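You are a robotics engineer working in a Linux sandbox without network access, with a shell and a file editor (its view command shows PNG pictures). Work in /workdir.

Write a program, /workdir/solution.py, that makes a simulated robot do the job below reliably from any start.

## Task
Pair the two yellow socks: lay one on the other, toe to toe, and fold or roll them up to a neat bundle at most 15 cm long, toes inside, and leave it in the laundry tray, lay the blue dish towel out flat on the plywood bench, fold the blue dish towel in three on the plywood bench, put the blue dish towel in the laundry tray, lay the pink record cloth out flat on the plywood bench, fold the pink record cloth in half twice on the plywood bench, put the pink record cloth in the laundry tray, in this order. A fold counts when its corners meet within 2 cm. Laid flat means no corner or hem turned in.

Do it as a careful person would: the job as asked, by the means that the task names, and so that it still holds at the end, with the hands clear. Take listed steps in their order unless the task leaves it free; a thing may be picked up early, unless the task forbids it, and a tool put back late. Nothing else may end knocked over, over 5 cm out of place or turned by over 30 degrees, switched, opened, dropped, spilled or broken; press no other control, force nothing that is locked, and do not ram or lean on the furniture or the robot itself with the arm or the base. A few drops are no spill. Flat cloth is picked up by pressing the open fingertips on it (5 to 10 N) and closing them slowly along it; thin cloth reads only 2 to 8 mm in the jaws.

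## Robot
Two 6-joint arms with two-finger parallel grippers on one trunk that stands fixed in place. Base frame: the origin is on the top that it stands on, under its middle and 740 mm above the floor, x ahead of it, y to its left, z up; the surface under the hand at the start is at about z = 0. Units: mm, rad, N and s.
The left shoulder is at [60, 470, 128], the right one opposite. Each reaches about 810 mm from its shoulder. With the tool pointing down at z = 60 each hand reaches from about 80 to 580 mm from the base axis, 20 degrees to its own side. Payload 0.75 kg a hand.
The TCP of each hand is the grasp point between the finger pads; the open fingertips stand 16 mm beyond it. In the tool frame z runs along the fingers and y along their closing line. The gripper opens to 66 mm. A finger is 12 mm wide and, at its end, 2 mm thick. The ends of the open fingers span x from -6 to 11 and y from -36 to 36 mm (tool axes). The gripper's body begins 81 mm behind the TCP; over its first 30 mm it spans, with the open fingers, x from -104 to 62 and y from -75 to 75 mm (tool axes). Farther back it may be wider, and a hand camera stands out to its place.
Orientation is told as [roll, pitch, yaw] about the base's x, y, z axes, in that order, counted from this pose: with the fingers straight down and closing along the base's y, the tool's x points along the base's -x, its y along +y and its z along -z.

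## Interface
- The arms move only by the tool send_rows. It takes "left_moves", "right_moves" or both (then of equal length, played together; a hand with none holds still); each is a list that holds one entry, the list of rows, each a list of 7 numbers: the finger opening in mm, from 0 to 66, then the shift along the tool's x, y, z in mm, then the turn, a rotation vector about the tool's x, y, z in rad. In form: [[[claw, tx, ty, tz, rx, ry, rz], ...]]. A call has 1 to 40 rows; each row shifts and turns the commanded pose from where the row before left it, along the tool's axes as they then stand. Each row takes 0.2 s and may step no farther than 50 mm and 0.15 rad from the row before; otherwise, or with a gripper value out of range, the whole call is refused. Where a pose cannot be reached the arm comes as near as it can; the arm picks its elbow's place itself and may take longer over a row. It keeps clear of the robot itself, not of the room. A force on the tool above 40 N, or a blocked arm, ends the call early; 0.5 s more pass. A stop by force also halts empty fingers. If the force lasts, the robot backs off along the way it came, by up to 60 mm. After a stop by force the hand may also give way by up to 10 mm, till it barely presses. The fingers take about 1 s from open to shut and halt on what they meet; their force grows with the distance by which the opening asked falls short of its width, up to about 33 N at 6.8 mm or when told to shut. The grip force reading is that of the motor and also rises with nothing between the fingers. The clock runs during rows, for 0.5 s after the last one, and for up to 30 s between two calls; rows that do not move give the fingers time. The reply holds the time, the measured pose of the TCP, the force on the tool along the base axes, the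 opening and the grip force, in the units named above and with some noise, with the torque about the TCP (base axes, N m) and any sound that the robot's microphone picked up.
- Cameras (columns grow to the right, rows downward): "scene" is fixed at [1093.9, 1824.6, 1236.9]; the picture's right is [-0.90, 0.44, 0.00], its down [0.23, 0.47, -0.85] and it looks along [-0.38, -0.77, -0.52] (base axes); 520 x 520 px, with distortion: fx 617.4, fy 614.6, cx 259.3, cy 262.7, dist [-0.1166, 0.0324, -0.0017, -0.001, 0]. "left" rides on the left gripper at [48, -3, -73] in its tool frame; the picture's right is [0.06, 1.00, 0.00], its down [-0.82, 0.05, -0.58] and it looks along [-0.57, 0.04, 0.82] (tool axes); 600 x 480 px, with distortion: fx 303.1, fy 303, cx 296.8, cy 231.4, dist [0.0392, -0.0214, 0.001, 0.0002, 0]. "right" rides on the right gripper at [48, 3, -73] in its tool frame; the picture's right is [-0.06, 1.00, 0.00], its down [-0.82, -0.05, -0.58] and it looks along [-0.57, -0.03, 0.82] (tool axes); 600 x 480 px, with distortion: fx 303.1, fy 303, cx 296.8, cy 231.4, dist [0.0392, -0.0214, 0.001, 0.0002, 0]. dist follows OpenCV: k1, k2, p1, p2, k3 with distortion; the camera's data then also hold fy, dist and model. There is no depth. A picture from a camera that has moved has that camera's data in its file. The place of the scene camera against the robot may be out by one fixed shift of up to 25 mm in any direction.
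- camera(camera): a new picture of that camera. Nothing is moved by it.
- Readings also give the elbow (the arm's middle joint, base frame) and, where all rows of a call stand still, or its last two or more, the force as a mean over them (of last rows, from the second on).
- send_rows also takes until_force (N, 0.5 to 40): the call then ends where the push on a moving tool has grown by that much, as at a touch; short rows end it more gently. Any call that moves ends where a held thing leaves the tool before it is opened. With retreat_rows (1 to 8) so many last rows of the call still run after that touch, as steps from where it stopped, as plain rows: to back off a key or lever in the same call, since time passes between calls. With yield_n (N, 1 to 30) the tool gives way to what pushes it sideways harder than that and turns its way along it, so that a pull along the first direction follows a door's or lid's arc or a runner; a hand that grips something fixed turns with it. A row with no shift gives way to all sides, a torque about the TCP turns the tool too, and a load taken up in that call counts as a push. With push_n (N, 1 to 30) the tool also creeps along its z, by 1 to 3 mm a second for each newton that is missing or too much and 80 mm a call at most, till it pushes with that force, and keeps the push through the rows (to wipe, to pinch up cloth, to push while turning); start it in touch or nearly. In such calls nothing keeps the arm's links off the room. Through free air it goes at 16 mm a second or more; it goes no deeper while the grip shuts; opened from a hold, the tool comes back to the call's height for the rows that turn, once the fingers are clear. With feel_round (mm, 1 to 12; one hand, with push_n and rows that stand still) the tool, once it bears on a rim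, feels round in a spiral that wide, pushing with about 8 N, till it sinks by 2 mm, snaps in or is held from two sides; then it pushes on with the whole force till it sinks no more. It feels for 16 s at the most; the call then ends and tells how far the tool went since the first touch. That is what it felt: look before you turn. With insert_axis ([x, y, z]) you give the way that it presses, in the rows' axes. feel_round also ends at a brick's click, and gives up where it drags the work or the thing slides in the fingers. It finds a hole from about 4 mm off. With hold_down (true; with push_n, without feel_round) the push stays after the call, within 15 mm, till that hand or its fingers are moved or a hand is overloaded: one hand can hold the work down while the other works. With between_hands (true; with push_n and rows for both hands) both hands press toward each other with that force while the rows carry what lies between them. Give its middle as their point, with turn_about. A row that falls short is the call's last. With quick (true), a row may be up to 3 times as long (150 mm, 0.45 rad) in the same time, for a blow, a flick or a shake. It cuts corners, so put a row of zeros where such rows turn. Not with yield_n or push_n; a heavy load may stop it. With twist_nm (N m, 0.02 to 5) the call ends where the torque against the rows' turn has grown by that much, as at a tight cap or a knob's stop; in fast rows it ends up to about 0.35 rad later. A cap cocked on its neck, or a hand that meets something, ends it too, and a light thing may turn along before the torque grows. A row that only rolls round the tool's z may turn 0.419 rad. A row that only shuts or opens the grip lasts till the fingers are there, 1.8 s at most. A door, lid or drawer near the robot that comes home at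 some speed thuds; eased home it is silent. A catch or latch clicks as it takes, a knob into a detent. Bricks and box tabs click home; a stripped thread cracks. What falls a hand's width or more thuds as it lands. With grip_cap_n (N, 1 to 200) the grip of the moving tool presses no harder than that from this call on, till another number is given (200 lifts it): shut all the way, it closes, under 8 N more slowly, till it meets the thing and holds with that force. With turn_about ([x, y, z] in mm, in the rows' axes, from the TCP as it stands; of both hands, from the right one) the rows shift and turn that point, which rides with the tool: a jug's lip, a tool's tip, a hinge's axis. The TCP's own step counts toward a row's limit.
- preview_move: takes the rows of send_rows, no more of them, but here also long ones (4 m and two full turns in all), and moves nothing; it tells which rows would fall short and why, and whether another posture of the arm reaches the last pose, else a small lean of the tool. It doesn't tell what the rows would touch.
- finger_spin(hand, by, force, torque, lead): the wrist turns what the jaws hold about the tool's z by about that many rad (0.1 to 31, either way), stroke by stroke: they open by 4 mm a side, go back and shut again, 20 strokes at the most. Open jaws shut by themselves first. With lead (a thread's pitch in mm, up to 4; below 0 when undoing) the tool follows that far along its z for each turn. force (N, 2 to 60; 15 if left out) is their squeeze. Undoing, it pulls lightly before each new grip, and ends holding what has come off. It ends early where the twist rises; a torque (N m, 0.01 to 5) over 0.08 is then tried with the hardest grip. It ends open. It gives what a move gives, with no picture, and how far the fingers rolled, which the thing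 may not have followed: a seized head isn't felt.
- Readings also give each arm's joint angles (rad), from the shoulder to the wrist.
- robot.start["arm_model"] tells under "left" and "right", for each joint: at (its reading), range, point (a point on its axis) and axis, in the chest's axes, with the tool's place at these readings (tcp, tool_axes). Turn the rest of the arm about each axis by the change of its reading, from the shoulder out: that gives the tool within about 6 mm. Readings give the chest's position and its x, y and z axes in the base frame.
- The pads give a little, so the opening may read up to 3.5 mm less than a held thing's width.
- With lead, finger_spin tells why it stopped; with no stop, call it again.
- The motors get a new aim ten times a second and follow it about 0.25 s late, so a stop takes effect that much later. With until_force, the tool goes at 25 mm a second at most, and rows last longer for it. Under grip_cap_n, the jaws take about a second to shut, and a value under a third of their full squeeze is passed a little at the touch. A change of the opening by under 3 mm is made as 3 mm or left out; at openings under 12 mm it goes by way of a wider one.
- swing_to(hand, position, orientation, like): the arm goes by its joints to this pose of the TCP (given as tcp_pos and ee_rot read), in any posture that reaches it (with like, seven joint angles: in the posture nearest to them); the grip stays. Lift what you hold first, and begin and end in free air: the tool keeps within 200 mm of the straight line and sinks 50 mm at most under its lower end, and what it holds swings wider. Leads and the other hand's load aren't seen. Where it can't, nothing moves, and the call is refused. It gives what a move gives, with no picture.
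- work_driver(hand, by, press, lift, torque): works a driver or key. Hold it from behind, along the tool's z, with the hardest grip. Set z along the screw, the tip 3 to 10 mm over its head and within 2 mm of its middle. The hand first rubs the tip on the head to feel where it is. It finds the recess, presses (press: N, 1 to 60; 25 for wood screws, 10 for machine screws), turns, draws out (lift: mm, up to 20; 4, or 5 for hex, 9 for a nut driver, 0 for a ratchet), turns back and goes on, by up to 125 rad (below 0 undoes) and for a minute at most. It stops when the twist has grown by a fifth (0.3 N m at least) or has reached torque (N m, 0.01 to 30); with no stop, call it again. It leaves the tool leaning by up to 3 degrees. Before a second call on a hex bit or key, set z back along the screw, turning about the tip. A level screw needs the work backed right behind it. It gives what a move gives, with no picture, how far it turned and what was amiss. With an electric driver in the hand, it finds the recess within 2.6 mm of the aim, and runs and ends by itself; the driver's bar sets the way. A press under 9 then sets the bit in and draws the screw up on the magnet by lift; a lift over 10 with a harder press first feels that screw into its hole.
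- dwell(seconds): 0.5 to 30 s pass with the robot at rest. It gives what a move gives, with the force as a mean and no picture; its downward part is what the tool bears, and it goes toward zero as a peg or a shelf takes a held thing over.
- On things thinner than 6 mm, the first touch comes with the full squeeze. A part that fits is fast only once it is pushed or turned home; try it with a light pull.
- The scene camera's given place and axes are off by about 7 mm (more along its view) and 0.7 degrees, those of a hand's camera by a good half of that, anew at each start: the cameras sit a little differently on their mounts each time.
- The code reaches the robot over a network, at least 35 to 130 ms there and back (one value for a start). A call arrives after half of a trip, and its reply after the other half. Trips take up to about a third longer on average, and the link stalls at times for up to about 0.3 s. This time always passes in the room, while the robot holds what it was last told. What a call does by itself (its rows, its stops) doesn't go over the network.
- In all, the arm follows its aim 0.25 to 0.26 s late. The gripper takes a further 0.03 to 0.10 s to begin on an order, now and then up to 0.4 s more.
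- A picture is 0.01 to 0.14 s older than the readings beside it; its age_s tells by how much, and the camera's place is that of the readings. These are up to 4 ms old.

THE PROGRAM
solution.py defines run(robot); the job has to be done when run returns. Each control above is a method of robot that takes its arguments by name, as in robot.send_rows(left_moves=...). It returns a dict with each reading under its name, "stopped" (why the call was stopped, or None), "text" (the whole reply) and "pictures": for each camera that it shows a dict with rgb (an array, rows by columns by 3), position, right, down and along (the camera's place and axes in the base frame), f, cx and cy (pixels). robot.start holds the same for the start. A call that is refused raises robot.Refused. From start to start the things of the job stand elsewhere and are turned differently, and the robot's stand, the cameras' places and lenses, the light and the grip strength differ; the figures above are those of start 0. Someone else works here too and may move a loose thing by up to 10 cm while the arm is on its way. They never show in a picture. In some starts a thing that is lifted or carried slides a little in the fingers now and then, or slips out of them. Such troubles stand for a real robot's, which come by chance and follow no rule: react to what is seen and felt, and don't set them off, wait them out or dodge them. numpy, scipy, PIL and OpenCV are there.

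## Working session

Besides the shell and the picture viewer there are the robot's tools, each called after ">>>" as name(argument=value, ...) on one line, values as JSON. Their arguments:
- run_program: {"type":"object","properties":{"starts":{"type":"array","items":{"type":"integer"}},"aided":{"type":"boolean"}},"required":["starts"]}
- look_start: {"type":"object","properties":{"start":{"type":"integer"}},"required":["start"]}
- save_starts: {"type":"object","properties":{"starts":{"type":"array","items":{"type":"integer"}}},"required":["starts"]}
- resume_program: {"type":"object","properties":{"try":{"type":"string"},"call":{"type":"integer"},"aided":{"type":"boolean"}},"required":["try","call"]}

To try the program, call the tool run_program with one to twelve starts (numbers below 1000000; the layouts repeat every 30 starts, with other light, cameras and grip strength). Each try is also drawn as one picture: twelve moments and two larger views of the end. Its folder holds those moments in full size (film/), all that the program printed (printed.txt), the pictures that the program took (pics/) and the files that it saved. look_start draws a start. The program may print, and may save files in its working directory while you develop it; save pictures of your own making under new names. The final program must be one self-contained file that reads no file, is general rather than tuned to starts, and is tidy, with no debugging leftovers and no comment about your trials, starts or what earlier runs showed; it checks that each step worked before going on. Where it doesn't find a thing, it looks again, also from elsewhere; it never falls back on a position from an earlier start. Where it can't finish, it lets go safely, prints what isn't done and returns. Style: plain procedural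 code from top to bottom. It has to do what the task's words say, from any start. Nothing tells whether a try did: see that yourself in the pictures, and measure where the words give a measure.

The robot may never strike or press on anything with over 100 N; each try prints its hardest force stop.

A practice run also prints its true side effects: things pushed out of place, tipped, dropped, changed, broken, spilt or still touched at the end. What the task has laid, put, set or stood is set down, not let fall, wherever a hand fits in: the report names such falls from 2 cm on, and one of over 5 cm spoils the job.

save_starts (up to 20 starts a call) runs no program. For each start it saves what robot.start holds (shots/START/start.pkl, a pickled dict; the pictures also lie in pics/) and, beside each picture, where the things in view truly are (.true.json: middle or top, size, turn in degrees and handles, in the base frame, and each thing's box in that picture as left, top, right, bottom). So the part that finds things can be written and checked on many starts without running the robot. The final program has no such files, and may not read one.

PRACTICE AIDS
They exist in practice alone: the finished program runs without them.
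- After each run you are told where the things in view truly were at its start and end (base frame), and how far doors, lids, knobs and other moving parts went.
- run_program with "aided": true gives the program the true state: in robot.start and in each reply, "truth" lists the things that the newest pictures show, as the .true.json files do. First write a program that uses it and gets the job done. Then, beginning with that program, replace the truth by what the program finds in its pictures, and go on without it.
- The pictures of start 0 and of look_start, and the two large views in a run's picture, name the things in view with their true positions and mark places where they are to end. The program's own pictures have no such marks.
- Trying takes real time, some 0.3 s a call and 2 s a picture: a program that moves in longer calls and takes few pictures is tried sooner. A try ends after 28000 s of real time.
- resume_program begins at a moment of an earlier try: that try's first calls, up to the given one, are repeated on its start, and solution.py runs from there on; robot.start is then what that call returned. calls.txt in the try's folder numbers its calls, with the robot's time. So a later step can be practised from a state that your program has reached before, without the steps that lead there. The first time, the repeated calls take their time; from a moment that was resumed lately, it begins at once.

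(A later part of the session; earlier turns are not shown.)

View /workdir/pics/v.png

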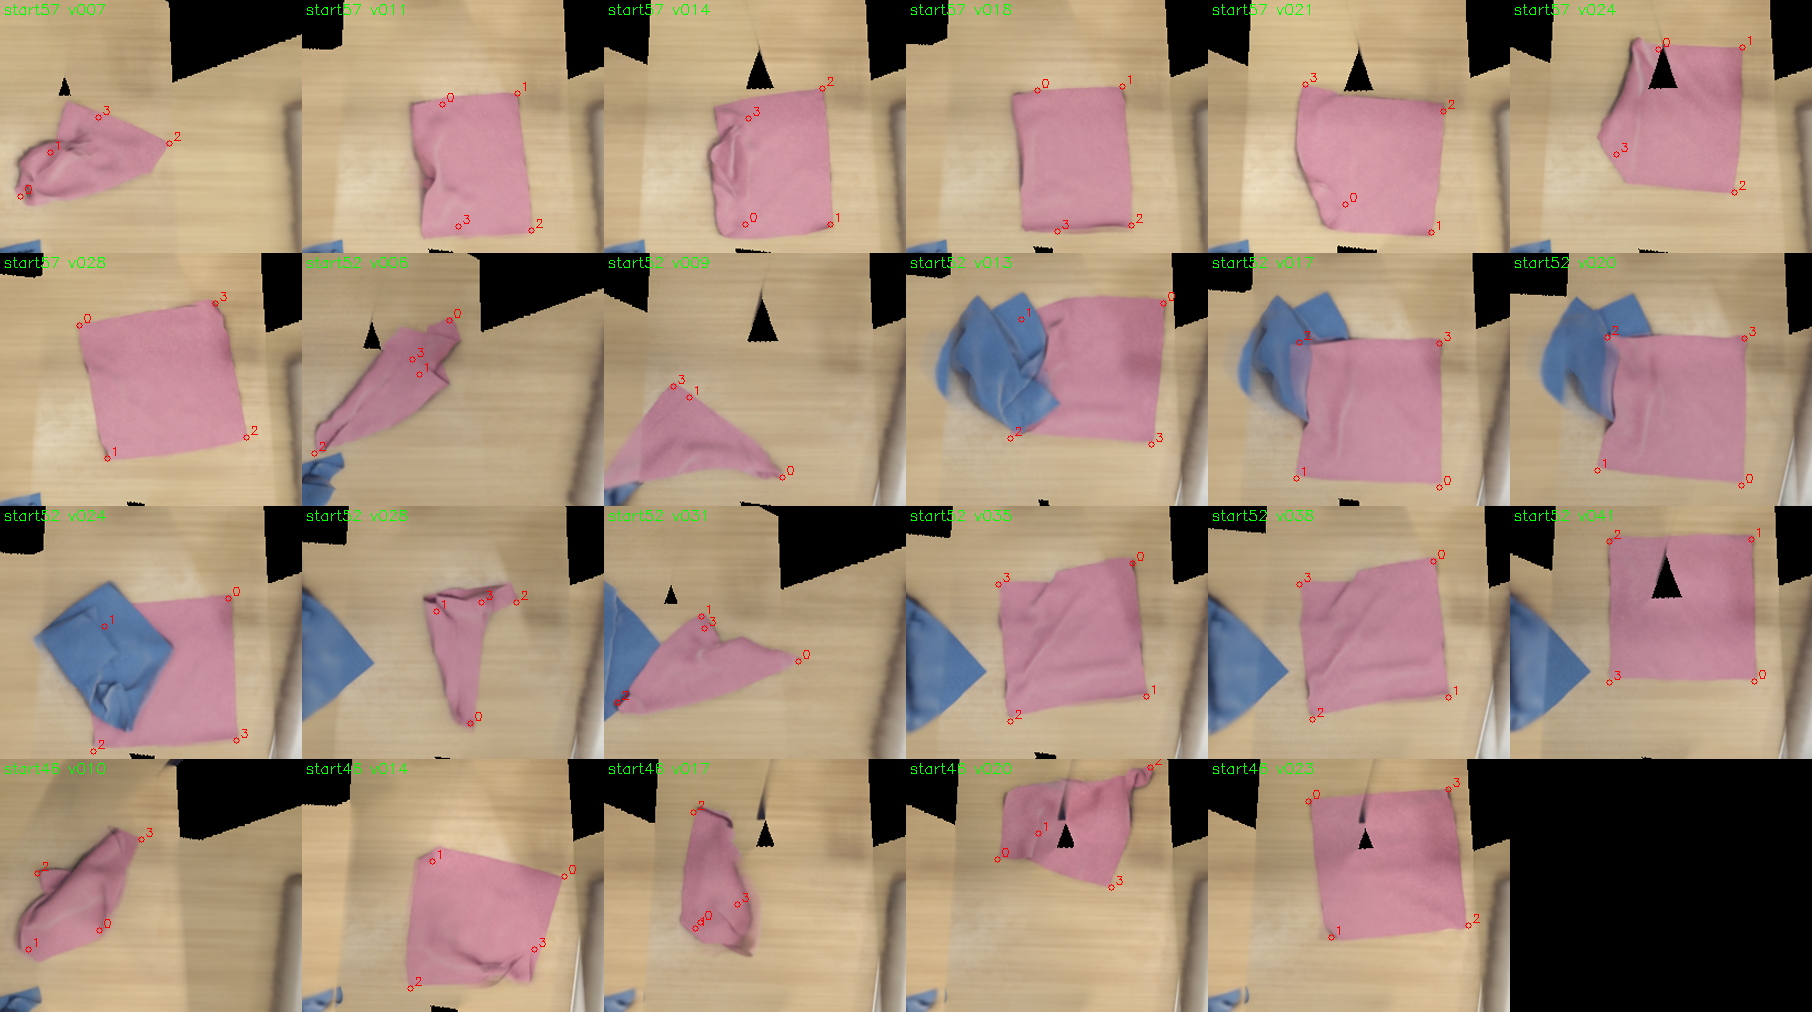

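```bash
cd /workdir/runs; for s in 34 38 40; do echo == $s; grep -A12 "^RES pinch 66" 023_start$s/log.txt | grep -v "^--" | cut -c1-250 | tail -9; grep "^RES size" 023_start$s/log.txt | head -3 | cut -c1-260; done; ls 023_start38/film 023_start38/pics | head -30; ls 023_start38/pics | wc -l
```

```text
== 34
[237] rows=3 t=291.7 real=1297  | l [309. 553.  68.] [ 0.01 -0.01 -0.02] lag[-2. -3. -6.] Fz=-2.4 op=29.9/0.0
[238] rows=5 t=293.2 real=1300  | l [337. 512. 358.] [ 1.58  0.12 -0.01] lag[-3.  3. -3.] Fz=-5.1 op=65.9/0.0
[239] cam left
[240] rows=9 t=295.7 real=1307  | l [339. 401. 360.] [-1.56  0.12 -0.  ] lag[-2.  2. -0.] Fz=-5.6 op=65.9/0.1
[241] cam left
RES tray (array([390., 454.]), np.float64(0.0)) 0.83 [386.0, 456.0, 18.0] 91.0
RES size [147.94 295.18] fill 0.79 sides [[157.0, 299.0], [480.0, 196.0]] off [[-83, 46], [24, 23], [-5, 37], [-10, 101]] view 42 t 295.7 [[292, 522, 8], [256, 320, 22], [383, 317, 12], [365, 577, 5]] open 0.3 top 47.0 size None
RES flatten 0 share 0.31 view 42 t 295.7 [[292, 522, 8], [256, 320, 22], [383, 317, 12], [365, 577, 5]] open 0.3 top 47.0 size None
RES trail left (array([332.7 , 534.95]), array([-0.59, -0.81])) [ 219.  -148.6]
RES size [270.   281.96] fill 0.98 sides [[264.0, 269.0], [275.0, 279.0]] off [[-123, 0], [129, 17], [-9, 3], [4, -4]] view 32 t 237.5 [[307, 150, 3], [295, -116, 13], [157, -130, 1], [165, 138, 11]] open 0.67 top 15.0 size None
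RES size [137.08 281.09] fill 0.99 sides [[132.0, 137.0], [279.0, 279.0]] off [[11, 1], [18, 15], [2, 4], [-10, -1]] view 36 t 270.2 [[300, 151, 3], [300, -114, 21], [417, -130, 11], [416, 143, 15]] open 0.35 top 25.0 size None
RES size [147.94 295.18] fill 0.79 sides [[157.0, 299.0], [480.0, 196.0]] off [[-83, 46], [24, 23], [-5, 37], [-10, 101]] view 42 t 295.7 [[292, 522, 8], [256, 320, 22], [383, 317, 12], [365, 577, 5]] open 0.3 top 47.0 size None
== 38
[399] rows=3 t=480.7 real=1998  | l [431. 556.  68.] [-0.13 -0.03 -0.02] lag[ -8.  -2. -11.] Fz=-2.8 op=29.8/0.1
[400] rows=6 t=482.4 real=2001  | l [443. 514. 359.] [ 1.58  0.12 -0.01] lag[-6.  6. -1.] Fz=-6.5 op=66.0/0.1
[401] cam left
[402] rows=9 t=484.8 real=2006  | l [446. 401. 359.] [-1.55  0.12 -0.  ] lag[-3.  3. -1.] Fz=-0.9 op=66.0/0.0
[403] cam left
RES tray (array([498., 446.]), np.float64(-8.0)) 0.65 [498.0, 444.0, 18.0] 82.0
[404] rows=4 t=487.4 real=2011  | l [305. 257. 319.] [-0.7  -0.01  0.01] lag[ 2. -2. -2.] Fz=4.0 op=66.0/0.1
[405] cam left
RES size [190.85 323.88] fill 0.73 sides [[227.0, 206.0], [428.0, 152.0]] off [[73, 95], [28, -96], [38, -42], [-25, 10]] view 71 t 487.4 [[285, 345, 60], [481, 509, 9], [491, 563, 5], [405, 322, 42]] open 0.41 top 60.0 size None
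RES size [272.04 279.76] fill 0.93 sides [[232.0, 278.0], [277.0, 279.0]] off [[110, -16], [-126, 9], [2, -7], [4, 3]] view 60 t 429.4 [[312, -105, 12], [358, 157, 5], [211, 180, 1], [206, -86, 1]] open 0.63 top 19.0 size None
RES size [138.11 281.45] fill 0.99 sides [[131.0, 138.0], [279.0, 280.0]] off [[10, 4], [12, -12], [-8, -3], [-17, 7]] view 64 t 459.8 [[301, -101, 12], [352, 158, 3], [468, 143, 14], [404, -121, 25]] open 0.35 top 25.0 size None
RES size [190.85 323.88] fill 0.73 sides [[227.0, 206.0], [428.0, 152.0]] off [[73, 95], [28, -96], [38, -42], [-25, 10]] view 71 t 487.4 [[285, 345, 60], [481, 509, 9], [491, 563, 5], [405, 322, 42]] open 0.41 top 60.0 size None
== 40
[432] rows=3 t=517.0 real=2177  | l [375. 541.  70.] [-0.09 -0.01 -0.05] lag[ 2. -5. -4.] Fz=-2.9 op=29.7/0.0
[433] rows=6 t=518.7 real=2180  | l [399. 507. 364.] [ 1.56  0.13 -0.04] lag[ 0. 11.  3.] Fz=-6.0 op=65.9/0.1
[434] cam left
[435] rows=9 t=521.2 real=2186  | l [396. 394. 367.] [-1.58  0.13 -0.03] lag[-2.  8.  7.] Fz=-5.5 op=65.9/0.0
[436] cam left
RES tray (array([448., 440.]), np.float64(-4.0)) 0.75 [456.0, 435.0, 18.0] 86.0
RES size [175.38 342.39] fill 0.73 sides [[230.0, 448.0], [29.0, 572.0]] off [[15, -146], [16, 13], [-54, 114], [13, 209]] view 61 t 521.2 [[332, 565, 5], [347, 304, 19], [480, 296, 27], [344, 500, 7]] open 0.38 top 59.0 size None
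RES flatten 0 share 0.39 view 61 t 521.2 [[332, 565, 5], [347, 304, 19], [480, 296, 27], [344, 500, 7]] open 0.38 top 59.0 size None
RES hold 7.0 None
RES size [273.93 278.4 ] fill 0.99 sides [[273.0, 268.0], [278.0, 273.0]] off [[5, -10], [-2, 2], [-134, 17], [-133, -6]] view 51 t 450.7 [[602, 128, 5], [566, -132, 14], [434, -117, 7], [464, 132, 5]] open 0.68 top 18.0 size None
RES size [134.07 281.67] fill 0.98 sides [[130.0, 130.0], [278.0, 275.0]] off [[8, -13], [8, 0], [1, 5], [4, -19]] view 55 t 492.7 [[310, 155, 9], [310, -111, 4], [433, -113, 9], [436, 138, 5]] open 0.33 top 20.0 size None
RES size [175.38 342.39] fill 0.73 sides [[230.0, 448.0], [29.0, 572.0]] off [[15, -146], [16, 13], [-54, 114], [13, 209]] view 61 t 521.2 [[332, 565, 5], [347, 304, 19], [480, 296, 27], [344, 500, 7]] open 0.38 top 59.0 size None
023_start38/film:
00_0s.png
01_28s.png
02_51s.png
03_85s.png
04_107s.png
05_137s.png
06_175s.png
07_223s.png
08_279s.png
09_365s.png
10_453s.png
11_541s.png

023_start38/pics:
000_left.json
000_left.png
000_right.json
000_right.png
000_scene.json
000_scene.png
002_left.json
002_left.png
003_right.json
003_right.png
005_left.json
005_left.png
006_right.json
006_right.png
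008_left.json
272
```

```bash
cd /workdir/dev; wc -l *.py; cat a_arm.py b_cam.py
```

```text
   254 a_arm.py
   139 b_cam.py
   196 b_cam2.py
    94 ba.py
    37 base0.py
    98 base1.py
    16 build.py
   478 c_hand.py
    68 cal2.py
   213 d_see.py
    51 dry.py
   235 e_cloth.py
   239 f_sock.py
    23 g_run.py
    11 mont.py
    25 mos.py
    27 off.py
   157 old_c_hand.py
   839 old_x4_solution.py
    26 ov.py
     9 ov2.py
     6 pk.py
    28 r1.py
    24 r2.py
    20 r3.py
    17 seq.py
    23 t1.py
    10 t10.py
    20 t11.py
    22 t12.py
    12 t13.py
    19 t14.py
    12 t15.py
    17 t16.py
    15 t17.py
    16 t18.py
    16 t19.py
    18 t2.py
    11 t20.py
    41 t21.py
    13 t3.py
    18 t4.py
    33 t5.py
    12 t6.py
    15 t7.py
    16 t8.py
    18 t9.py
    23 tips.py
    22 views.py
    29 x1.py
    39 x2.py
   104 x3.py
   151 x4.py
    19 x5.py
    10 x6.py
    18 x7.py
     8 x8.py
    26 x9.py
    49 x_common.py
    32 z_dev.py
  4237 total
from itertools import permutations, product

import numpy as np
import cv2
from scipy import ndimage
from scipy.spatial.transform import Rotation

# ---------------------------------------------------------------- the arms

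HANDS = ('left', 'right')
SIDE = {'left': 1.0, 'right': -1.0}
UPPER_ARM, ELBOW_BEND, FOREARM, HAND = 305.94, 0.1974, 300.0, 199.7
DOWN = np.diag([-1.0, 1.0, -1.0])
TIP = np.array([3.0, 0.0, 16.0])
OPEN = 66.0

S = {}


class GiveUp(Exception):
    """A step cannot be finished."""


def vec(*values):
    return np.array(values, float)


def norm(v):
    return float(np.linalg.norm(v))


def unit(v):
    return np.asarray(v, float) / (norm(v) + 1e-9)


def heading(angle):
    return vec(np.cos(angle), np.sin(angle))


def angle_of(v):
    return float(np.arctan2(v[1], v[0]))


def across(v):
    return vec(-v[1], v[0])


def cross(a, b):
    return a[..., 0] * b[..., 1] - a[..., 1] * b[..., 0]


def wrap(angle):
    return (angle + np.pi) % (2 * np.pi) - np.pi


def turned(v, angle):
    return rot_z(angle)[:2, :2] @ v


def rot_z(a):
    c, s = np.cos(a), np.sin(a)
    return np.array([[c, -s, 0], [s, c, 0], [0, 0, 1.0]])


def rot_y(a):
    c, s = np.cos(a), np.sin(a)
    return np.array([[c, 0, s], [0, 1.0, 0], [-s, 0, c]])


def rot_vec(v):
    return cv2.Rodrigues(np.asarray(v, float))[0]


def forward(hand, q):
    """Place and axes of the TCP for six joint angles."""
    turn = rot_z(q[0])
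    fore = turn @ rot_y(q[1] + q[2])
    axes = fore @ rot_z(q[3]) @ rot_y(q[4]) @ rot_z(q[5])
    upper = (turn @ rot_y(q[1] + ELBOW_BEND))[:, 2]
    return S['shoulder'][hand] + UPPER_ARM * upper + FOREARM * fore[:, 2] + HAND * axes[:, 2], axes


def inverse(hand, tcp, axes):
    """Joint angles for a TCP pose, or None where the wrist is out of reach."""
    w = tcp - HAND * axes[:, 2] - S['shoulder'][hand]
    d = norm(w)
    if not 100 < d < UPPER_ARM + FOREARM - 2:
        return None
    turn, slope = np.arctan2(w[1], w[0]), np.arctan2(np.hypot(w[0], w[1]), w[2])
    lift = slope - np.arccos((UPPER_ARM ** 2 + d * d - FOREARM ** 2) / (2 * UPPER_ARM * d)) - ELBOW_BEND
    fore = slope + np.arccos((FOREARM ** 2 + d * d - UPPER_ARM ** 2) / (2 * FOREARM * d))
    m = (rot_z(turn) @ rot_y(fore)).T @ axes
    return vec(turn, lift, fore - lift, np.arctan2(m[1, 2], m[0, 2]),
               np.arccos(np.clip(m[2, 2], -1, 1)), np.arctan2(m[2, 1], -m[2, 0]))


def joint_readings(hand):
    q = np.array(S['last'][hand + '_joint angles'], float)[[0, 1, 3, 4, 5, 6]]
    q[[0, 3, 5]] *= -SIDE[hand]
    return q


def read_pose(hand):
    last = S['last']
    return vec(*last[hand + '_tcp_pos']), Rotation.from_euler('xyz', last[hand + '_ee_rot']).as_matrix() @ DOWN


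# A pose is [x, y, z, yaw, lean x, lean y]: where the fingertips are, which way the hand's camera
# faces, and how far (rad) the fingers tilt from straight down toward +x and +y.

def pose(xy, z, yaw, lean=(0, 0)):
    return vec(xy[0], xy[1], z, yaw, lean[0], lean[1])


def raised(p, z):
    return pose(p, z, p[3], p[4:])


def shifted(p, by):
    return pose(p[:2] + by, p[2], p[3], p[4:])


def frame_of(p):
    axes = rot_vec([p[5], -p[4], 0]) @ rot_z(p[3]) @ DOWN
    return p[:3] - axes @ TIP, axes


def backed(p, by):
    """A pose drawn back along the fingers."""
    return p - np.r_[by * frame_of(p)[1][:, 2], 0, 0, 0]


def pose_of(hand, tcp, axes):
    z = axes[:, 2]
    lean = unit(z[:2]) * np.arccos(np.clip(-z[2], -1, 1))
    level = rot_vec([lean[1], -lean[0], 0]).T @ axes
    tip = tcp + axes @ TIP
    out = bearing(hand, tip)
    return pose(tip, tip[2], out + wrap(angle_of(-level[:, 0]) - out), lean)


def bearing(hand, xy):
    """The direction from a hand's shoulder to a place."""
    return angle_of(np.asarray(xy[:2]) - S['shoulder'][hand][:2])


def distance(hand, xy):
    return norm(np.asarray(xy[:2]) - S['shoulder'][hand][:2])


def motor_angles(hand, p):
    """What the motors must read for the fingertips to be truly at a pose; None if they cannot."""
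    q = inverse(hand, *frame_of(p))
    if q is None:
        return None
    q = q - S['error'][hand][:6]
    fits = -1.7 < q[1] < 1.2 and 0.45 < q[2] < 3.0 and abs(q[3]) < 1.6 and 0.15 < q[4] < 2.16 and abs(q[5]) < 3.02
    return q if fits else None


def within_reach(hand, p, way, most=1.5):
    """The pose with as little further lean along `way` as brings it in reach, or None."""
    for extra in np.arange(0, most, 0.03):
        trial = p + np.r_[0, 0, 0, 0, way * extra]
        if motor_angles(hand, trial) is not None:
            return trial
    return None


def where(hand):
    """The true pose of the fingertips, from the motors and the calibration."""
    return pose_of(hand, *forward(hand, joint_readings(hand) + S['error'][hand][:6]))


def motor_frame(hand, p):
    """What the TCP must read for the fingertips to be at a pose, leaning more or turning less if need be; else None."""
    out = bearing(hand, p)
    for way in (1, -1):
        for limit in (2.9, 2.6, 2.3):
            near = within_reach(hand, pose(p, p[2], out + np.clip(p[3] - out, -limit, limit), p[4:]), way * heading(out))
            if near is not None:
                return forward(hand, motor_angles(hand, near))
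    return None


def step_between(a, b):
    return np.r_[a[1].T @ (b[0] - a[0]), cv2.Rodrigues(a[1].T @ b[1])[0].ravel()]


def split(a, b, parts):
    """The step from one frame to another, as so many rows."""
    turn = step_between(a, b)[3:] / parts
    frames = [(a[0] + (b[0] - a[0]) * k / parts, a[1] @ rot_vec(turn * k)) for k in range(parts + 1)]
    return [step_between(u, v) for u, v in zip(frames, frames[1:])]


def move(*legs, **options):
    """Plays legs one after the other; returns False if they are out of reach or the robot stopped on the way.

    A leg is a dict: under a hand's name its next pose, 'grip' the openings by hand,
    'speed' in mm/s and 'rows' the least number of rows.
    """
    hands = [h for h in HANDS if any(h in leg or h in leg.get('grip', {}) for leg in legs)]
    if any(leg.get('speed', 0) > 245 for leg in legs):
        options['quick'] = True
    longest, widest = (148, 0.44) if 'quick' in options else (49, 0.147)
    rows = {h: [] for h in hands}
    aim, sent, grip = dict(S['aim']), dict(S['sent']), dict(S['grip'])
    for leg in legs:
        goal = {h: leg.get(h, aim[h]) for h in hands}
        opening = {h: leg.get('grip', {}).get(h, grip[h]) for h in hands}
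        way = max(norm(goal[h][:3] - aim[h][:3]) for h in hands)
        turn = max(norm(goal[h][3:] - aim[h][3:]) for h in hands)
        count = int(max(leg.get('rows', 1), np.ceil(way / (0.2 * leg.get('speed', 230))), np.ceil(1.1 * turn / widest)))
        for share in np.arange(1, count + 1) / count:
            frame = {h: motor_frame(h, aim[h] + share * (goal[h] - aim[h])) if h in leg else sent[h] for h in hands}
            if None in frame.values():
                log('RES unreachable', aim, goal)  #DEV
                return False
            steps = [step_between(sent[h], frame[h]) for h in hands]
            parts = 1 + int(max(max(norm(s[:3]) / longest, norm(s[3:]) / widest) for s in steps))
            for h in hands:
                width = grip[h] + share * (opening[h] - grip[h])
                rows[h] += [np.round(np.r_[width, s], 6).tolist() for s in split(sent[h], frame[h], parts)]
                sent[h] = frame[h]
        aim.update(goal)
        grip.update(opening)
    for first in range(0, len(rows[hands[0]]), 40):
        S['last'] = S['robot'].send_rows(**{h + '_moves': [rows[h][first:first + 40]] for h in hands}, **options)
        trace_move(hands, sent, len(rows[hands[0]]))  #DEV
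        if S['last']['stopped'] or 'out of reach' in S['last']['text']:
            for h in hands:
                take_stock(h, 0 in (S['grip'][h], grip[h]))
            return False
    S['aim'], S['sent'], S['grip'] = aim, sent, grip
    return True


def take_stock(hand, told_to_shut=False):
    """Starts the bookkeeping of commands anew from the readings."""
    S['aim'][hand], S['sent'][hand] = where(hand), read_pose(hand)
    opening = S['last'][hand + '_opening']
    S['grip'][hand] = 0.0 if told_to_shut and opening < 24 else float(np.clip(opening, 0.1, OPEN))


def begin(robot):
    S.clear()
    S.update(robot=robot, last=robot.start, aim={}, sent={}, grip={}, doubted=False,
             floor=dict.fromkeys(HANDS, 2.0), roll=dict.fromkeys(HANDS, 0.0), error={h: np.zeros(12) for h in HANDS})
    chest = vec(*robot.start['chest position'])
    S['shoulder'] = {h: chest + robot.start['arm_model'][h]['point'][1] for h in HANDS}
    for hand in HANDS:
        take_stock(hand)


# ---------------------------------------------------------------- the hand cameras

FINGER_CORNERS = np.array([[8.1, -33.5, 16], [8.1, 33.5, 16]])
FINGER_OUTLINES = [[[0, 212], [200, 150], [212, 210], [100, 480], [0, 480]],
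                   [[600, 212], [380, 150], [368, 210], [465, 480], [600, 480]]]


def snap(hand):
    """A picture from a hand, with the joint angles and the camera's mount."""
    data = S['robot'].camera(camera=hand)
    trace_snap(hand, data)  #DEV
    data = data['pictures'][hand]
    tcp, axes = read_pose(hand)
    q = inverse(hand, tcp, axes)
    return dict(hand=hand, rgb=np.array(data['rgb']), q=joint_readings(hand) if q is None else q,
                lens=np.array([[data['f'], 0, data['cx']], [0, data['fy'], data['cy']], [0, 0, 1]]),
                dist=np.array(data['dist'], float), seat=axes.T @ (vec(*data['position']) - tcp),
                facing=axes.T @ np.array([data['right'], data['down'], data['along']], float).T)


def camera_pose(pic, error=None):
    """True place and axes of a picture's camera. The error: six joint offsets, mount shift, mount turn."""
    error = S['error'][pic['hand']] if error is None else error
    tcp, axes = forward(pic['hand'], pic['q'] + error[:6])
    return tcp + axes @ (pic['seat'] + error[6:9]), axes @ rot_vec(error[9:]) @ pic['facing']


def rays(pic, pixels):
    flat = cv2.undistortPoints(np.asarray(pixels, float).reshape(-1, 1, 2), pic['lens'], pic['dist'])[:, 0]
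    flat = np.c_[flat, np.ones(len(flat))]
    return flat / np.linalg.norm(flat, axis=1)[:, None]


def project(pic, points):
    """Pixels of points in the base frame; far outside the picture for points that are not in view."""
    place, axes = camera_pose(pic)
    local = (np.asarray(points, np.float32) - place.astype(np.float32)) @ axes.astype(np.float32)
    depth = np.maximum(local[..., 2], 1)
    x, y = local[..., 0] / depth, local[..., 1] / depth
    k1, k2, p1, p2, k3 = (float(v) for v in pic['dist'])
    r = np.minimum(x * x + y * y, 2.5)
    gain = 1 + r * (k1 + r * (k2 + r * k3))
    u = (x * gain + 2 * p1 * x * y + p2 * (r + 2 * x * x)) * float(pic['lens'][0, 0]) + float(pic['lens'][0, 2])
    v = (y * gain + 2 * p2 * x * y + p1 * (r + 2 * y * y)) * float(pic['lens'][1, 1]) + float(pic['lens'][1, 2])
    return np.where(r < 2.5, u, -99).astype(np.float32), np.where(r < 2.5, v, -99).astype(np.float32)


def find_fingers(pics):
    """The corners of the open fingertips, and the pixels that the fingers leave free."""
    grey = np.sort([cv2.GaussianBlur(cv2.cvtColor(p['rgb'], cv2.COLOR_RGB2GRAY), (0, 0), 0.7) for p in pics], 0)[-2]
    free = np.full(grey.shape, 255, np.uint8)
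    corners = []
    for sign, left, outline in ((1, 140, FINGER_OUTLINES[0]), (-1, 350, FINGER_OUTLINES[1])):
        window = grey[140:240, left:left + 100]
        y, x = np.nonzero(window < cv2.threshold(window, 0, 255, cv2.THRESH_OTSU)[0])
        best = np.argsort(sign * x - 1.5 * y)[-3:]
        corners.append([x[best].mean() + left, y[best].mean() + 140])
        cv2.fillPoly(free, [np.array(outline)], 0)
    return np.array(corners), free


def matched_rays(pics):
    """Pairs of rays to the same feature, for every two pictures."""
    sift = cv2.SIFT_create(1000, contrastThreshold=0.02)
    found = []
    for pic in pics:
        grey = (255 * (cv2.cvtColor(pic['rgb'], cv2.COLOR_RGB2GRAY) / 255) ** 0.6).astype(np.uint8)
        keys, marks = sift.detectAndCompute(cv2.GaussianBlur(grey, (0, 0), 0.6), S['free'][pic['hand']])
        found.append((rays(pic, [k.pt for k in keys]), np.sqrt(marks / marks.sum(1)[:, None])) if len(keys) > 9 else None)
    pairs = []
    for i, a in enumerate(found):
        for j, b in enumerate(found[:i]):
            if a is None or b is None:
                continue
            likeness = a[1] @ b[1].T
            best = likeness.argmax(1)
            top = 1 - np.partition(likeness, -2, axis=1)[:, -2:]
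            good = np.nonzero((top[:, 1] < 0.6 * top[:, 0]) & (likeness.argmax(0)[best] == np.arange(len(best))))[0]
            if len(good) >= 5:
                good = good[::1 + len(good) // 50]
                pairs.append((i, j, a[0][good], b[0][best[good]]))
    return pairs


def calibrate(pics):
    """Finds the joint offsets and camera mounts under which the pictures agree with each other."""
    corners = {}
    S['free'] = {}
    for hand in HANDS:
        corners[hand], S['free'][hand] = find_fingers([p for p in pics if p['hand'] == hand])
    pairs = matched_rays(pics)
    spread = np.r_[np.tile([0.03, 0.005, 0.005, 0.04, 0.035, 0.05] + [4] * 3 + [0.005] * 3, 2), [0.0015] * 6 * len(pics)]
    x = np.zeros(len(spread))
    for sweep in range(12):
        scale = max(0.7, 12 * 0.65 ** sweep)
        normal, slope = np.diag(1 / spread ** 2), x / spread ** 2
        cameras, chains = [], []
        for i, pic in enumerate(pics):
            first, own = 12 * HANDS.index(pic['hand']), slice(24 + 6 * i, 30 + 6 * i)
            error = x[first:first + 12] + np.r_[x[own], np.zeros(6)]
            place, axes = camera_pose(pic, error)
            chain = np.zeros((6, len(x)))
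            for k, nudge in enumerate(np.eye(12) * 1e-5):
                moved, tilted = camera_pose(pic, error + nudge)
                chain[:, first + k] = np.r_[moved - place, (tilted @ axes.T)[[2, 0, 1], [1, 2, 0]]] / 1e-5
            chain[:, own] = chain[:, first:first + 6]
            cameras.append((place, axes))
            chains.append(chain)
        for i, j, a, b in pairs:
            a, b, base = a @ cameras[i][1].T, b @ cameras[j][1].T, cameras[j][0] - cameras[i][0]
            way = unit(base)
            na, nb = np.cross(way, a), np.cross(b, way)
            size = np.sqrt((na * na + nb * nb).sum(1) + 1e-9)[:, None] / pics[i]['lens'][0, 0]
            skew = np.cross(a, b) / size
            miss = skew @ way
            shift = (skew - miss[:, None] * way) / norm(base)
            part = np.c_[-shift, np.cross(a, nb) / size, shift, np.cross(b, na) / size]
            weight = 1 / (scale * (1 + (miss / scale) ** 2)) ** 2
            chain = np.vstack([chains[i], chains[j]])
            normal += chain.T @ (part.T @ (part * weight[:, None])) @ chain
            slope += chain.T @ (part.T @ (weight * miss))
        for n, hand in enumerate(HANDS):
            pic, mount = next(p for p in pics if p['hand'] == hand), slice(12 * n + 6, 12 * n + 12)
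            miss = finger_miss(pic, corners[hand], x[mount])
            part = np.array([finger_miss(pic, corners[hand], x[mount] + d) - miss for d in np.eye(6) * 1e-5]).T / 1e-5
            normal[mount, mount] += part.T @ part
            slope[mount] += part.T @ miss
        x -= np.linalg.solve(normal, slope)
    for n, hand in enumerate(HANDS):
        S['error'][hand] = x[12 * n:12 * n + 12]
        S['aim'][hand] = where(hand)


def finger_miss(pic, corners, mount):
    seen = rays(pic, corners)
    due = (FINGER_CORNERS - pic['seat'] - mount[:3]) @ rot_vec(mount[3:]) @ pic['facing']
    return (due[:, :2] / due[:, 2:] - seen[:, :2] / seen[:, 2:]).ravel() * 200
```

```bash
cd /workdir/dev; cat d_see.py
```

```text
# ---------------------------------------------------------------- seeing things on the bench

CELL = 2.0
ORIGIN = vec(-40, -600)
GRID = np.stack(np.meshgrid(np.arange(410) * CELL + ORIGIN[0], np.arange(650) * CELL + ORIGIN[1], indexing='ij'), -1)


def cell_of(xy):
    index = np.round((np.asarray(xy)[..., :2] - ORIGIN) / CELL).astype(int)
    return np.clip(index[..., 0], 0, GRID.shape[0] - 1), np.clip(index[..., 1], 0, GRID.shape[1] - 1)


def warped(pic, height):
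    """A picture as seen from above on a level plane, and how well each cell is seen."""
    u, v = project(pic, np.dstack([GRID, np.full(GRID.shape[:2], height)]))
    rgb = cv2.remap(cv2.GaussianBlur(pic['rgb'].astype(np.float32), (0, 0), 0.7), u, v, cv2.INTER_LINEAR) + 2
    room = cv2.distanceTransform(np.pad(S['free'][pic['hand']][1:-1, 1:-1], 1), cv2.DIST_L2, 3)
    place = camera_pose(pic)[0]
    far = ((GRID - place[:2]) ** 2).sum(-1) + (place[2] - height) ** 2
    return rgb, np.minimum(cv2.remap(room, u, v, cv2.INTER_LINEAR) / 25, 1) ** 2 * (300 * place[2] / far) ** 4


def learn_bench(pics):
    """Notes the tint of the bench in each camera, against which all colours are judged, and how far it reaches."""
    S['wood'] = {}
    middle = (np.abs(GRID - [350, -50]) < [200, 280]).all(-1)
    for hand in HANDS:
        views = [warped(p, 0) for p in pics if p['hand'] == hand]
        rgb = np.concatenate([view[middle & (weight > 0)] for view, weight in views])
        S['wood'][hand] = np.median(np.log(rgb[:, ::2] / rgb[:, 1:2]), 0)
    wood = ndimage.binary_opening(top_view(pics, 'wood', 0.0)[0], iterations=5)
    hull = cv2.convexHull(np.argwhere(wood)[:, ::-1].astype(np.int32))
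    S['bench'] = cv2.fillConvexPoly(np.zeros(wood.shape, np.uint8), hull, 1) > 0
    for hand in HANDS:
        S['bench'] &= np.linalg.norm(GRID - S['shoulder'][hand][:2], axis=-1) > 130


def likeness(rgb, hand, colour):
    """Above zero where the colour is seen."""
    red, blue = np.moveaxis(np.log(rgb[..., ::2] / rgb[..., 1:2]) - S['wood'][hand], -1, 0)
    if colour == 'yellow':
        score = np.minimum(-blue - 0.23, 0.45 - np.abs(red - 0.1))
    elif colour == 'blue':
        score = np.minimum(-red - 0.15, blue - 0.39)
    elif colour == 'pink':
        score = np.minimum(red + 0.6 * blue - 0.28, np.minimum(red, blue - 0.05))
    elif colour == 'wood':
        score = np.minimum(0.12 - np.abs(red), 0.14 - np.abs(blue))
    else:
        score = np.minimum(np.minimum(0.17 - np.abs(blue - 0.31), 0.16 - np.abs(red + 0.16)), rgb[..., 1] / 80 - 1)
    return np.clip(score, -0.15, 0.15)


def top_view(pics, colour, height):
    """Where on the bench the pictures show a colour, and where they show anything."""
    total, sure = np.zeros((2, *GRID.shape[:2]))
    for pic in pics:
        rgb, weight = warped(pic, height)
        seen = weight > 0
        score, bright = likeness(rgb[seen], pic['hand'], colour), rgb[seen].max(-1)
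        weight = weight[seen] * ((bright > 62) | ((bright > 28) & (score > 0.1)))
        total[seen] += weight * score
        sure[seen] += weight
    known = sure > 1e-5
    score = cv2.GaussianBlur(np.where(known, total / (sure + 1e-12), -0.05), (0, 0), 0.8)
    return ndimage.binary_opening(score > 0), known


def shape_of(mask, known):
    """The outline of a patch, counterclockwise with a point every 2 mm, and which of it is truly seen."""
    line = max(cv2.findContours(mask.astype(np.uint8), cv2.RETR_EXTERNAL, cv2.CHAIN_APPROX_NONE)[0], key=len)[:, 0, ::-1]
    line = ndimage.gaussian_filter1d(line * CELL + ORIGIN, 1.0, axis=0, mode='wrap')
    if cross(line, np.roll(line, -1, 0)).sum() < 0:
        line = line[::-1]
    closed = np.vstack([line, line[:1]])
    run = np.r_[0, np.cumsum(np.linalg.norm(np.diff(closed, axis=0), axis=1))]
    line = np.stack([np.interp(np.arange(0, run[-1], 2.0), run, closed[:, k]) for k in (0, 1)], 1)
    hidden = ndimage.binary_dilation(ndimage.binary_opening(~known & ~mask, iterations=2), iterations=4)
    return dict(mask=mask, known=known, line=line, seen=~hidden[cell_of(line)],
                area=mask.sum() * CELL ** 2, centre=GRID[mask].mean(0))


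def patches(pics, colour, height):
    """The patches of a colour on the bench, the largest first."""
    mask, known = top_view(pics, colour, height)
    mask = ndimage.binary_fill_holes(mask)
    labels, count = ndimage.label(mask)
    sizes = np.bincount(labels.ravel(), minlength=count + 1)[1:] * CELL ** 2
    shapes = [shape_of(labels == k + 1, known) for k in np.argsort(-sizes) if sizes[k] > 3000]
    return [dict(s, colour=colour, height=height, all=mask) for s in shapes if S['bench'][cell_of(s['centre'])]]


def line_through(points):
    """The middle and direction (first point toward last) of a line fit, and the largest miss."""
    middle = points.mean(0)
    way = np.linalg.svd(points - middle, full_matrices=False)[2][0]
    way = way * np.sign(way @ (points[-1] - points[0]))
    return middle, way, float(np.abs(cross(points - middle, way)).max())


def corners_of(shape):
    """The points where an outline turns sharply; the lower its flaw, the more one is like a cloth's corner."""
    line, count = shape['line'], len(shape['line'])
    before, after = line - np.roll(line, 12, 0), np.roll(line, -12, 0) - line
    turn = np.arctan2(cross(before, after), (before * after).sum(1))
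    found = []
    for i in np.nonzero((turn > 0.7) & (turn == ndimage.maximum_filter1d(turn, 25, mode='wrap')))[0]:
        (a, back, rough_a), (b, ahead, rough_b) = (line_through(line[(i + s * np.arange(4, 21)) % count]) for s in (-1, 1))
        angle = np.arctan2(cross(ahead, back), ahead @ back) % (2 * np.pi)
        meet = a + back * cross(b - a, ahead) / cross(back, ahead) if 0.3 < angle < 2.8 else line[i]
        blunt = np.linalg.norm(line - meet, axis=1).min()
        found.append(dict(at=meet if blunt < 7 else line[i], index=i, hems=(ahead, back), inward=unit(ahead + back), angle=angle,
                          flaw=abs(angle - np.pi / 2) / 0.25 + max(blunt - 3, 0) / 3 + (rough_a + rough_b) / 4))
    return found


def axis_of(shape, way):
    """Of the four directions along the smallest rectangle round an outline, the nearest to `way`."""
    slant = np.radians(cv2.minAreaRect(shape['line'].astype(np.float32))[2])
    return heading(angle_of(way) + wrap(4 * (slant - angle_of(way))) / 4)


def box_of(shape, way):
    """A four-sided fit to an outline: box[i, j] is the corner at end i along `way` and on side j across it."""
    line, ahead = shape['line'], axis_of(shape, way)
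    local = line @ np.c_[ahead, across(ahead)]
    low, high = local.min(0), local.max(0)
    local = (2 * local - low - high) / (high - low)
    sides = {}
    for axis in (0, 1):
        for end in (0, 1):
            on_side = (np.abs(local[:, 1 - axis]) < 0.72) & (local[:, axis] * (2 * end - 1) > 0)
            fit = cv2.fitLine(line[on_side].astype(np.float32), cv2.DIST_L1, 0, 0.01, 0.01).ravel().astype(float)
            sides[axis, end] = fit[2:], fit[:2]
    box = np.zeros((2, 2, 2))
    for i, j in np.ndindex(2, 2):
        (a, u), (b, v) = sides[0, i], sides[1, j]
        box[i, j] = a + u * cross(b - a, v) / cross(u, v)
    return box


def boxed(shape, box):
    """A patch whose outline is taken to be just its box."""
    corners = box.reshape(4, 2)[[0, 2, 3, 1]]
    return dict(shape, all=np.all([cross(b - a, GRID - a) > 0 for a, b in zip(corners, np.roll(corners, -1, 0))], 0))


def dent(shape, at):
    """How far a patch falls short of a place."""
    return 0.0 if shape['mask'][cell_of(at)] else np.linalg.norm(shape['line'] - at, axis=1).min()


def sides_of(box):
    """The two lengths and the two widths of a box."""
    return np.linalg.norm(box[1] - box[0], axis=1), np.linalg.norm(box[:, 1] - box[:, 0], axis=1)


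def size_of(shape):
    """The width and the length of the smallest rectangle round an outline."""
    return np.sort(cv2.minAreaRect(shape['line'].astype(np.float32))[1])


def drift(shape, pic, at):
    """How far a picture shows the outline near a place from where it was; None if it is not there any more."""
    mask, known = top_view([pic], shape['colour'], shape['height'])
    mask = ndimage.binary_fill_holes(mask)
    i, j = cell_of(at)
    new, old = (np.pad((2.0 * m - 1) * k, size)[i:i + 2 * size + 1, j:j + 2 * size + 1].astype(np.float32)
                for m, k, size in ((mask, known, 40), (shape['all'], 1, 53)))
    shifts = np.stack(np.mgrid[13:-14:-1, 13:-14:-1], -1) * CELL
    fit = cv2.matchTemplate(old, new, cv2.TM_CCORR) / max(np.abs(new).sum(), 1) - 1e-4 * (shifts ** 2).sum(-1)
    best = shifts[np.unravel_index(fit.argmax(), fit.shape)]
    log('    drift', pic['hand'], best, round(float(fit.max()), 2))  #DEV
    return best if fit.max() > 0.75 and norm(best) < 22 else None


# ---------------------------------------------------------------- the tray

TRAY_SIZE, TRAY_FLOOR, TRAY_RIM = vec(350, 320), 4.0, 35.0


def beyond_rim(points, tray):
    """How far places lie outside a tray's rim; below zero inside it."""
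    return (np.abs((points - tray['centre']) @ np.c_[tray['out'], tray['side']]) - TRAY_SIZE / 2).max(-1)


def fit_tray(pics):
    """Where an outline of the tray's size best parts white from wood; None if it fits nowhere.

    Of the tray's axes, `out` runs away from the robot and `side` to its left.
    """
    white = top_view(pics, 'white', TRAY_RIM)[0].astype(np.float32) - top_view(pics, 'wood', TRAY_RIM)[0]
    around = np.stack(np.mgrid[-125:126, -125:126], -1) * CELL
    best, most = None, 0.45
    for yaw in np.radians(np.arange(-30, 31)):
        tray = dict(centre=vec(0, 0), out=heading(yaw), side=across(heading(yaw)))
        gap = beyond_rim(around, tray)
        ring = -np.sign(gap) * np.maximum(22 - np.abs(gap), 0)
        fit = cv2.filter2D(white, -1, (ring / np.abs(ring).sum()).astype(np.float32), borderType=cv2.BORDER_CONSTANT)
        if fit.max() > most:
            best, most = dict(tray, centre=GRID[np.unravel_index(fit.argmax(), fit.shape)]), fit.max()
    log('RES tray', best and (best['centre'], np.degrees(angle_of(best['out'])).round()), round(float(most), 2), truth('laundry')['centre'], truth('laundry')['yaw'])  #DEV
    return best


def in_tray(out, side):
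    return S['tray']['centre'] + out * S['tray']['out'] + side * S['tray']['side']


def tray_edge():
    """How far to the left the bench is free of the tray."""
    return min(in_tray(end * TRAY_SIZE[0] / 2, -TRAY_SIZE[1] / 2)[1] for end in (-1, 1))
```

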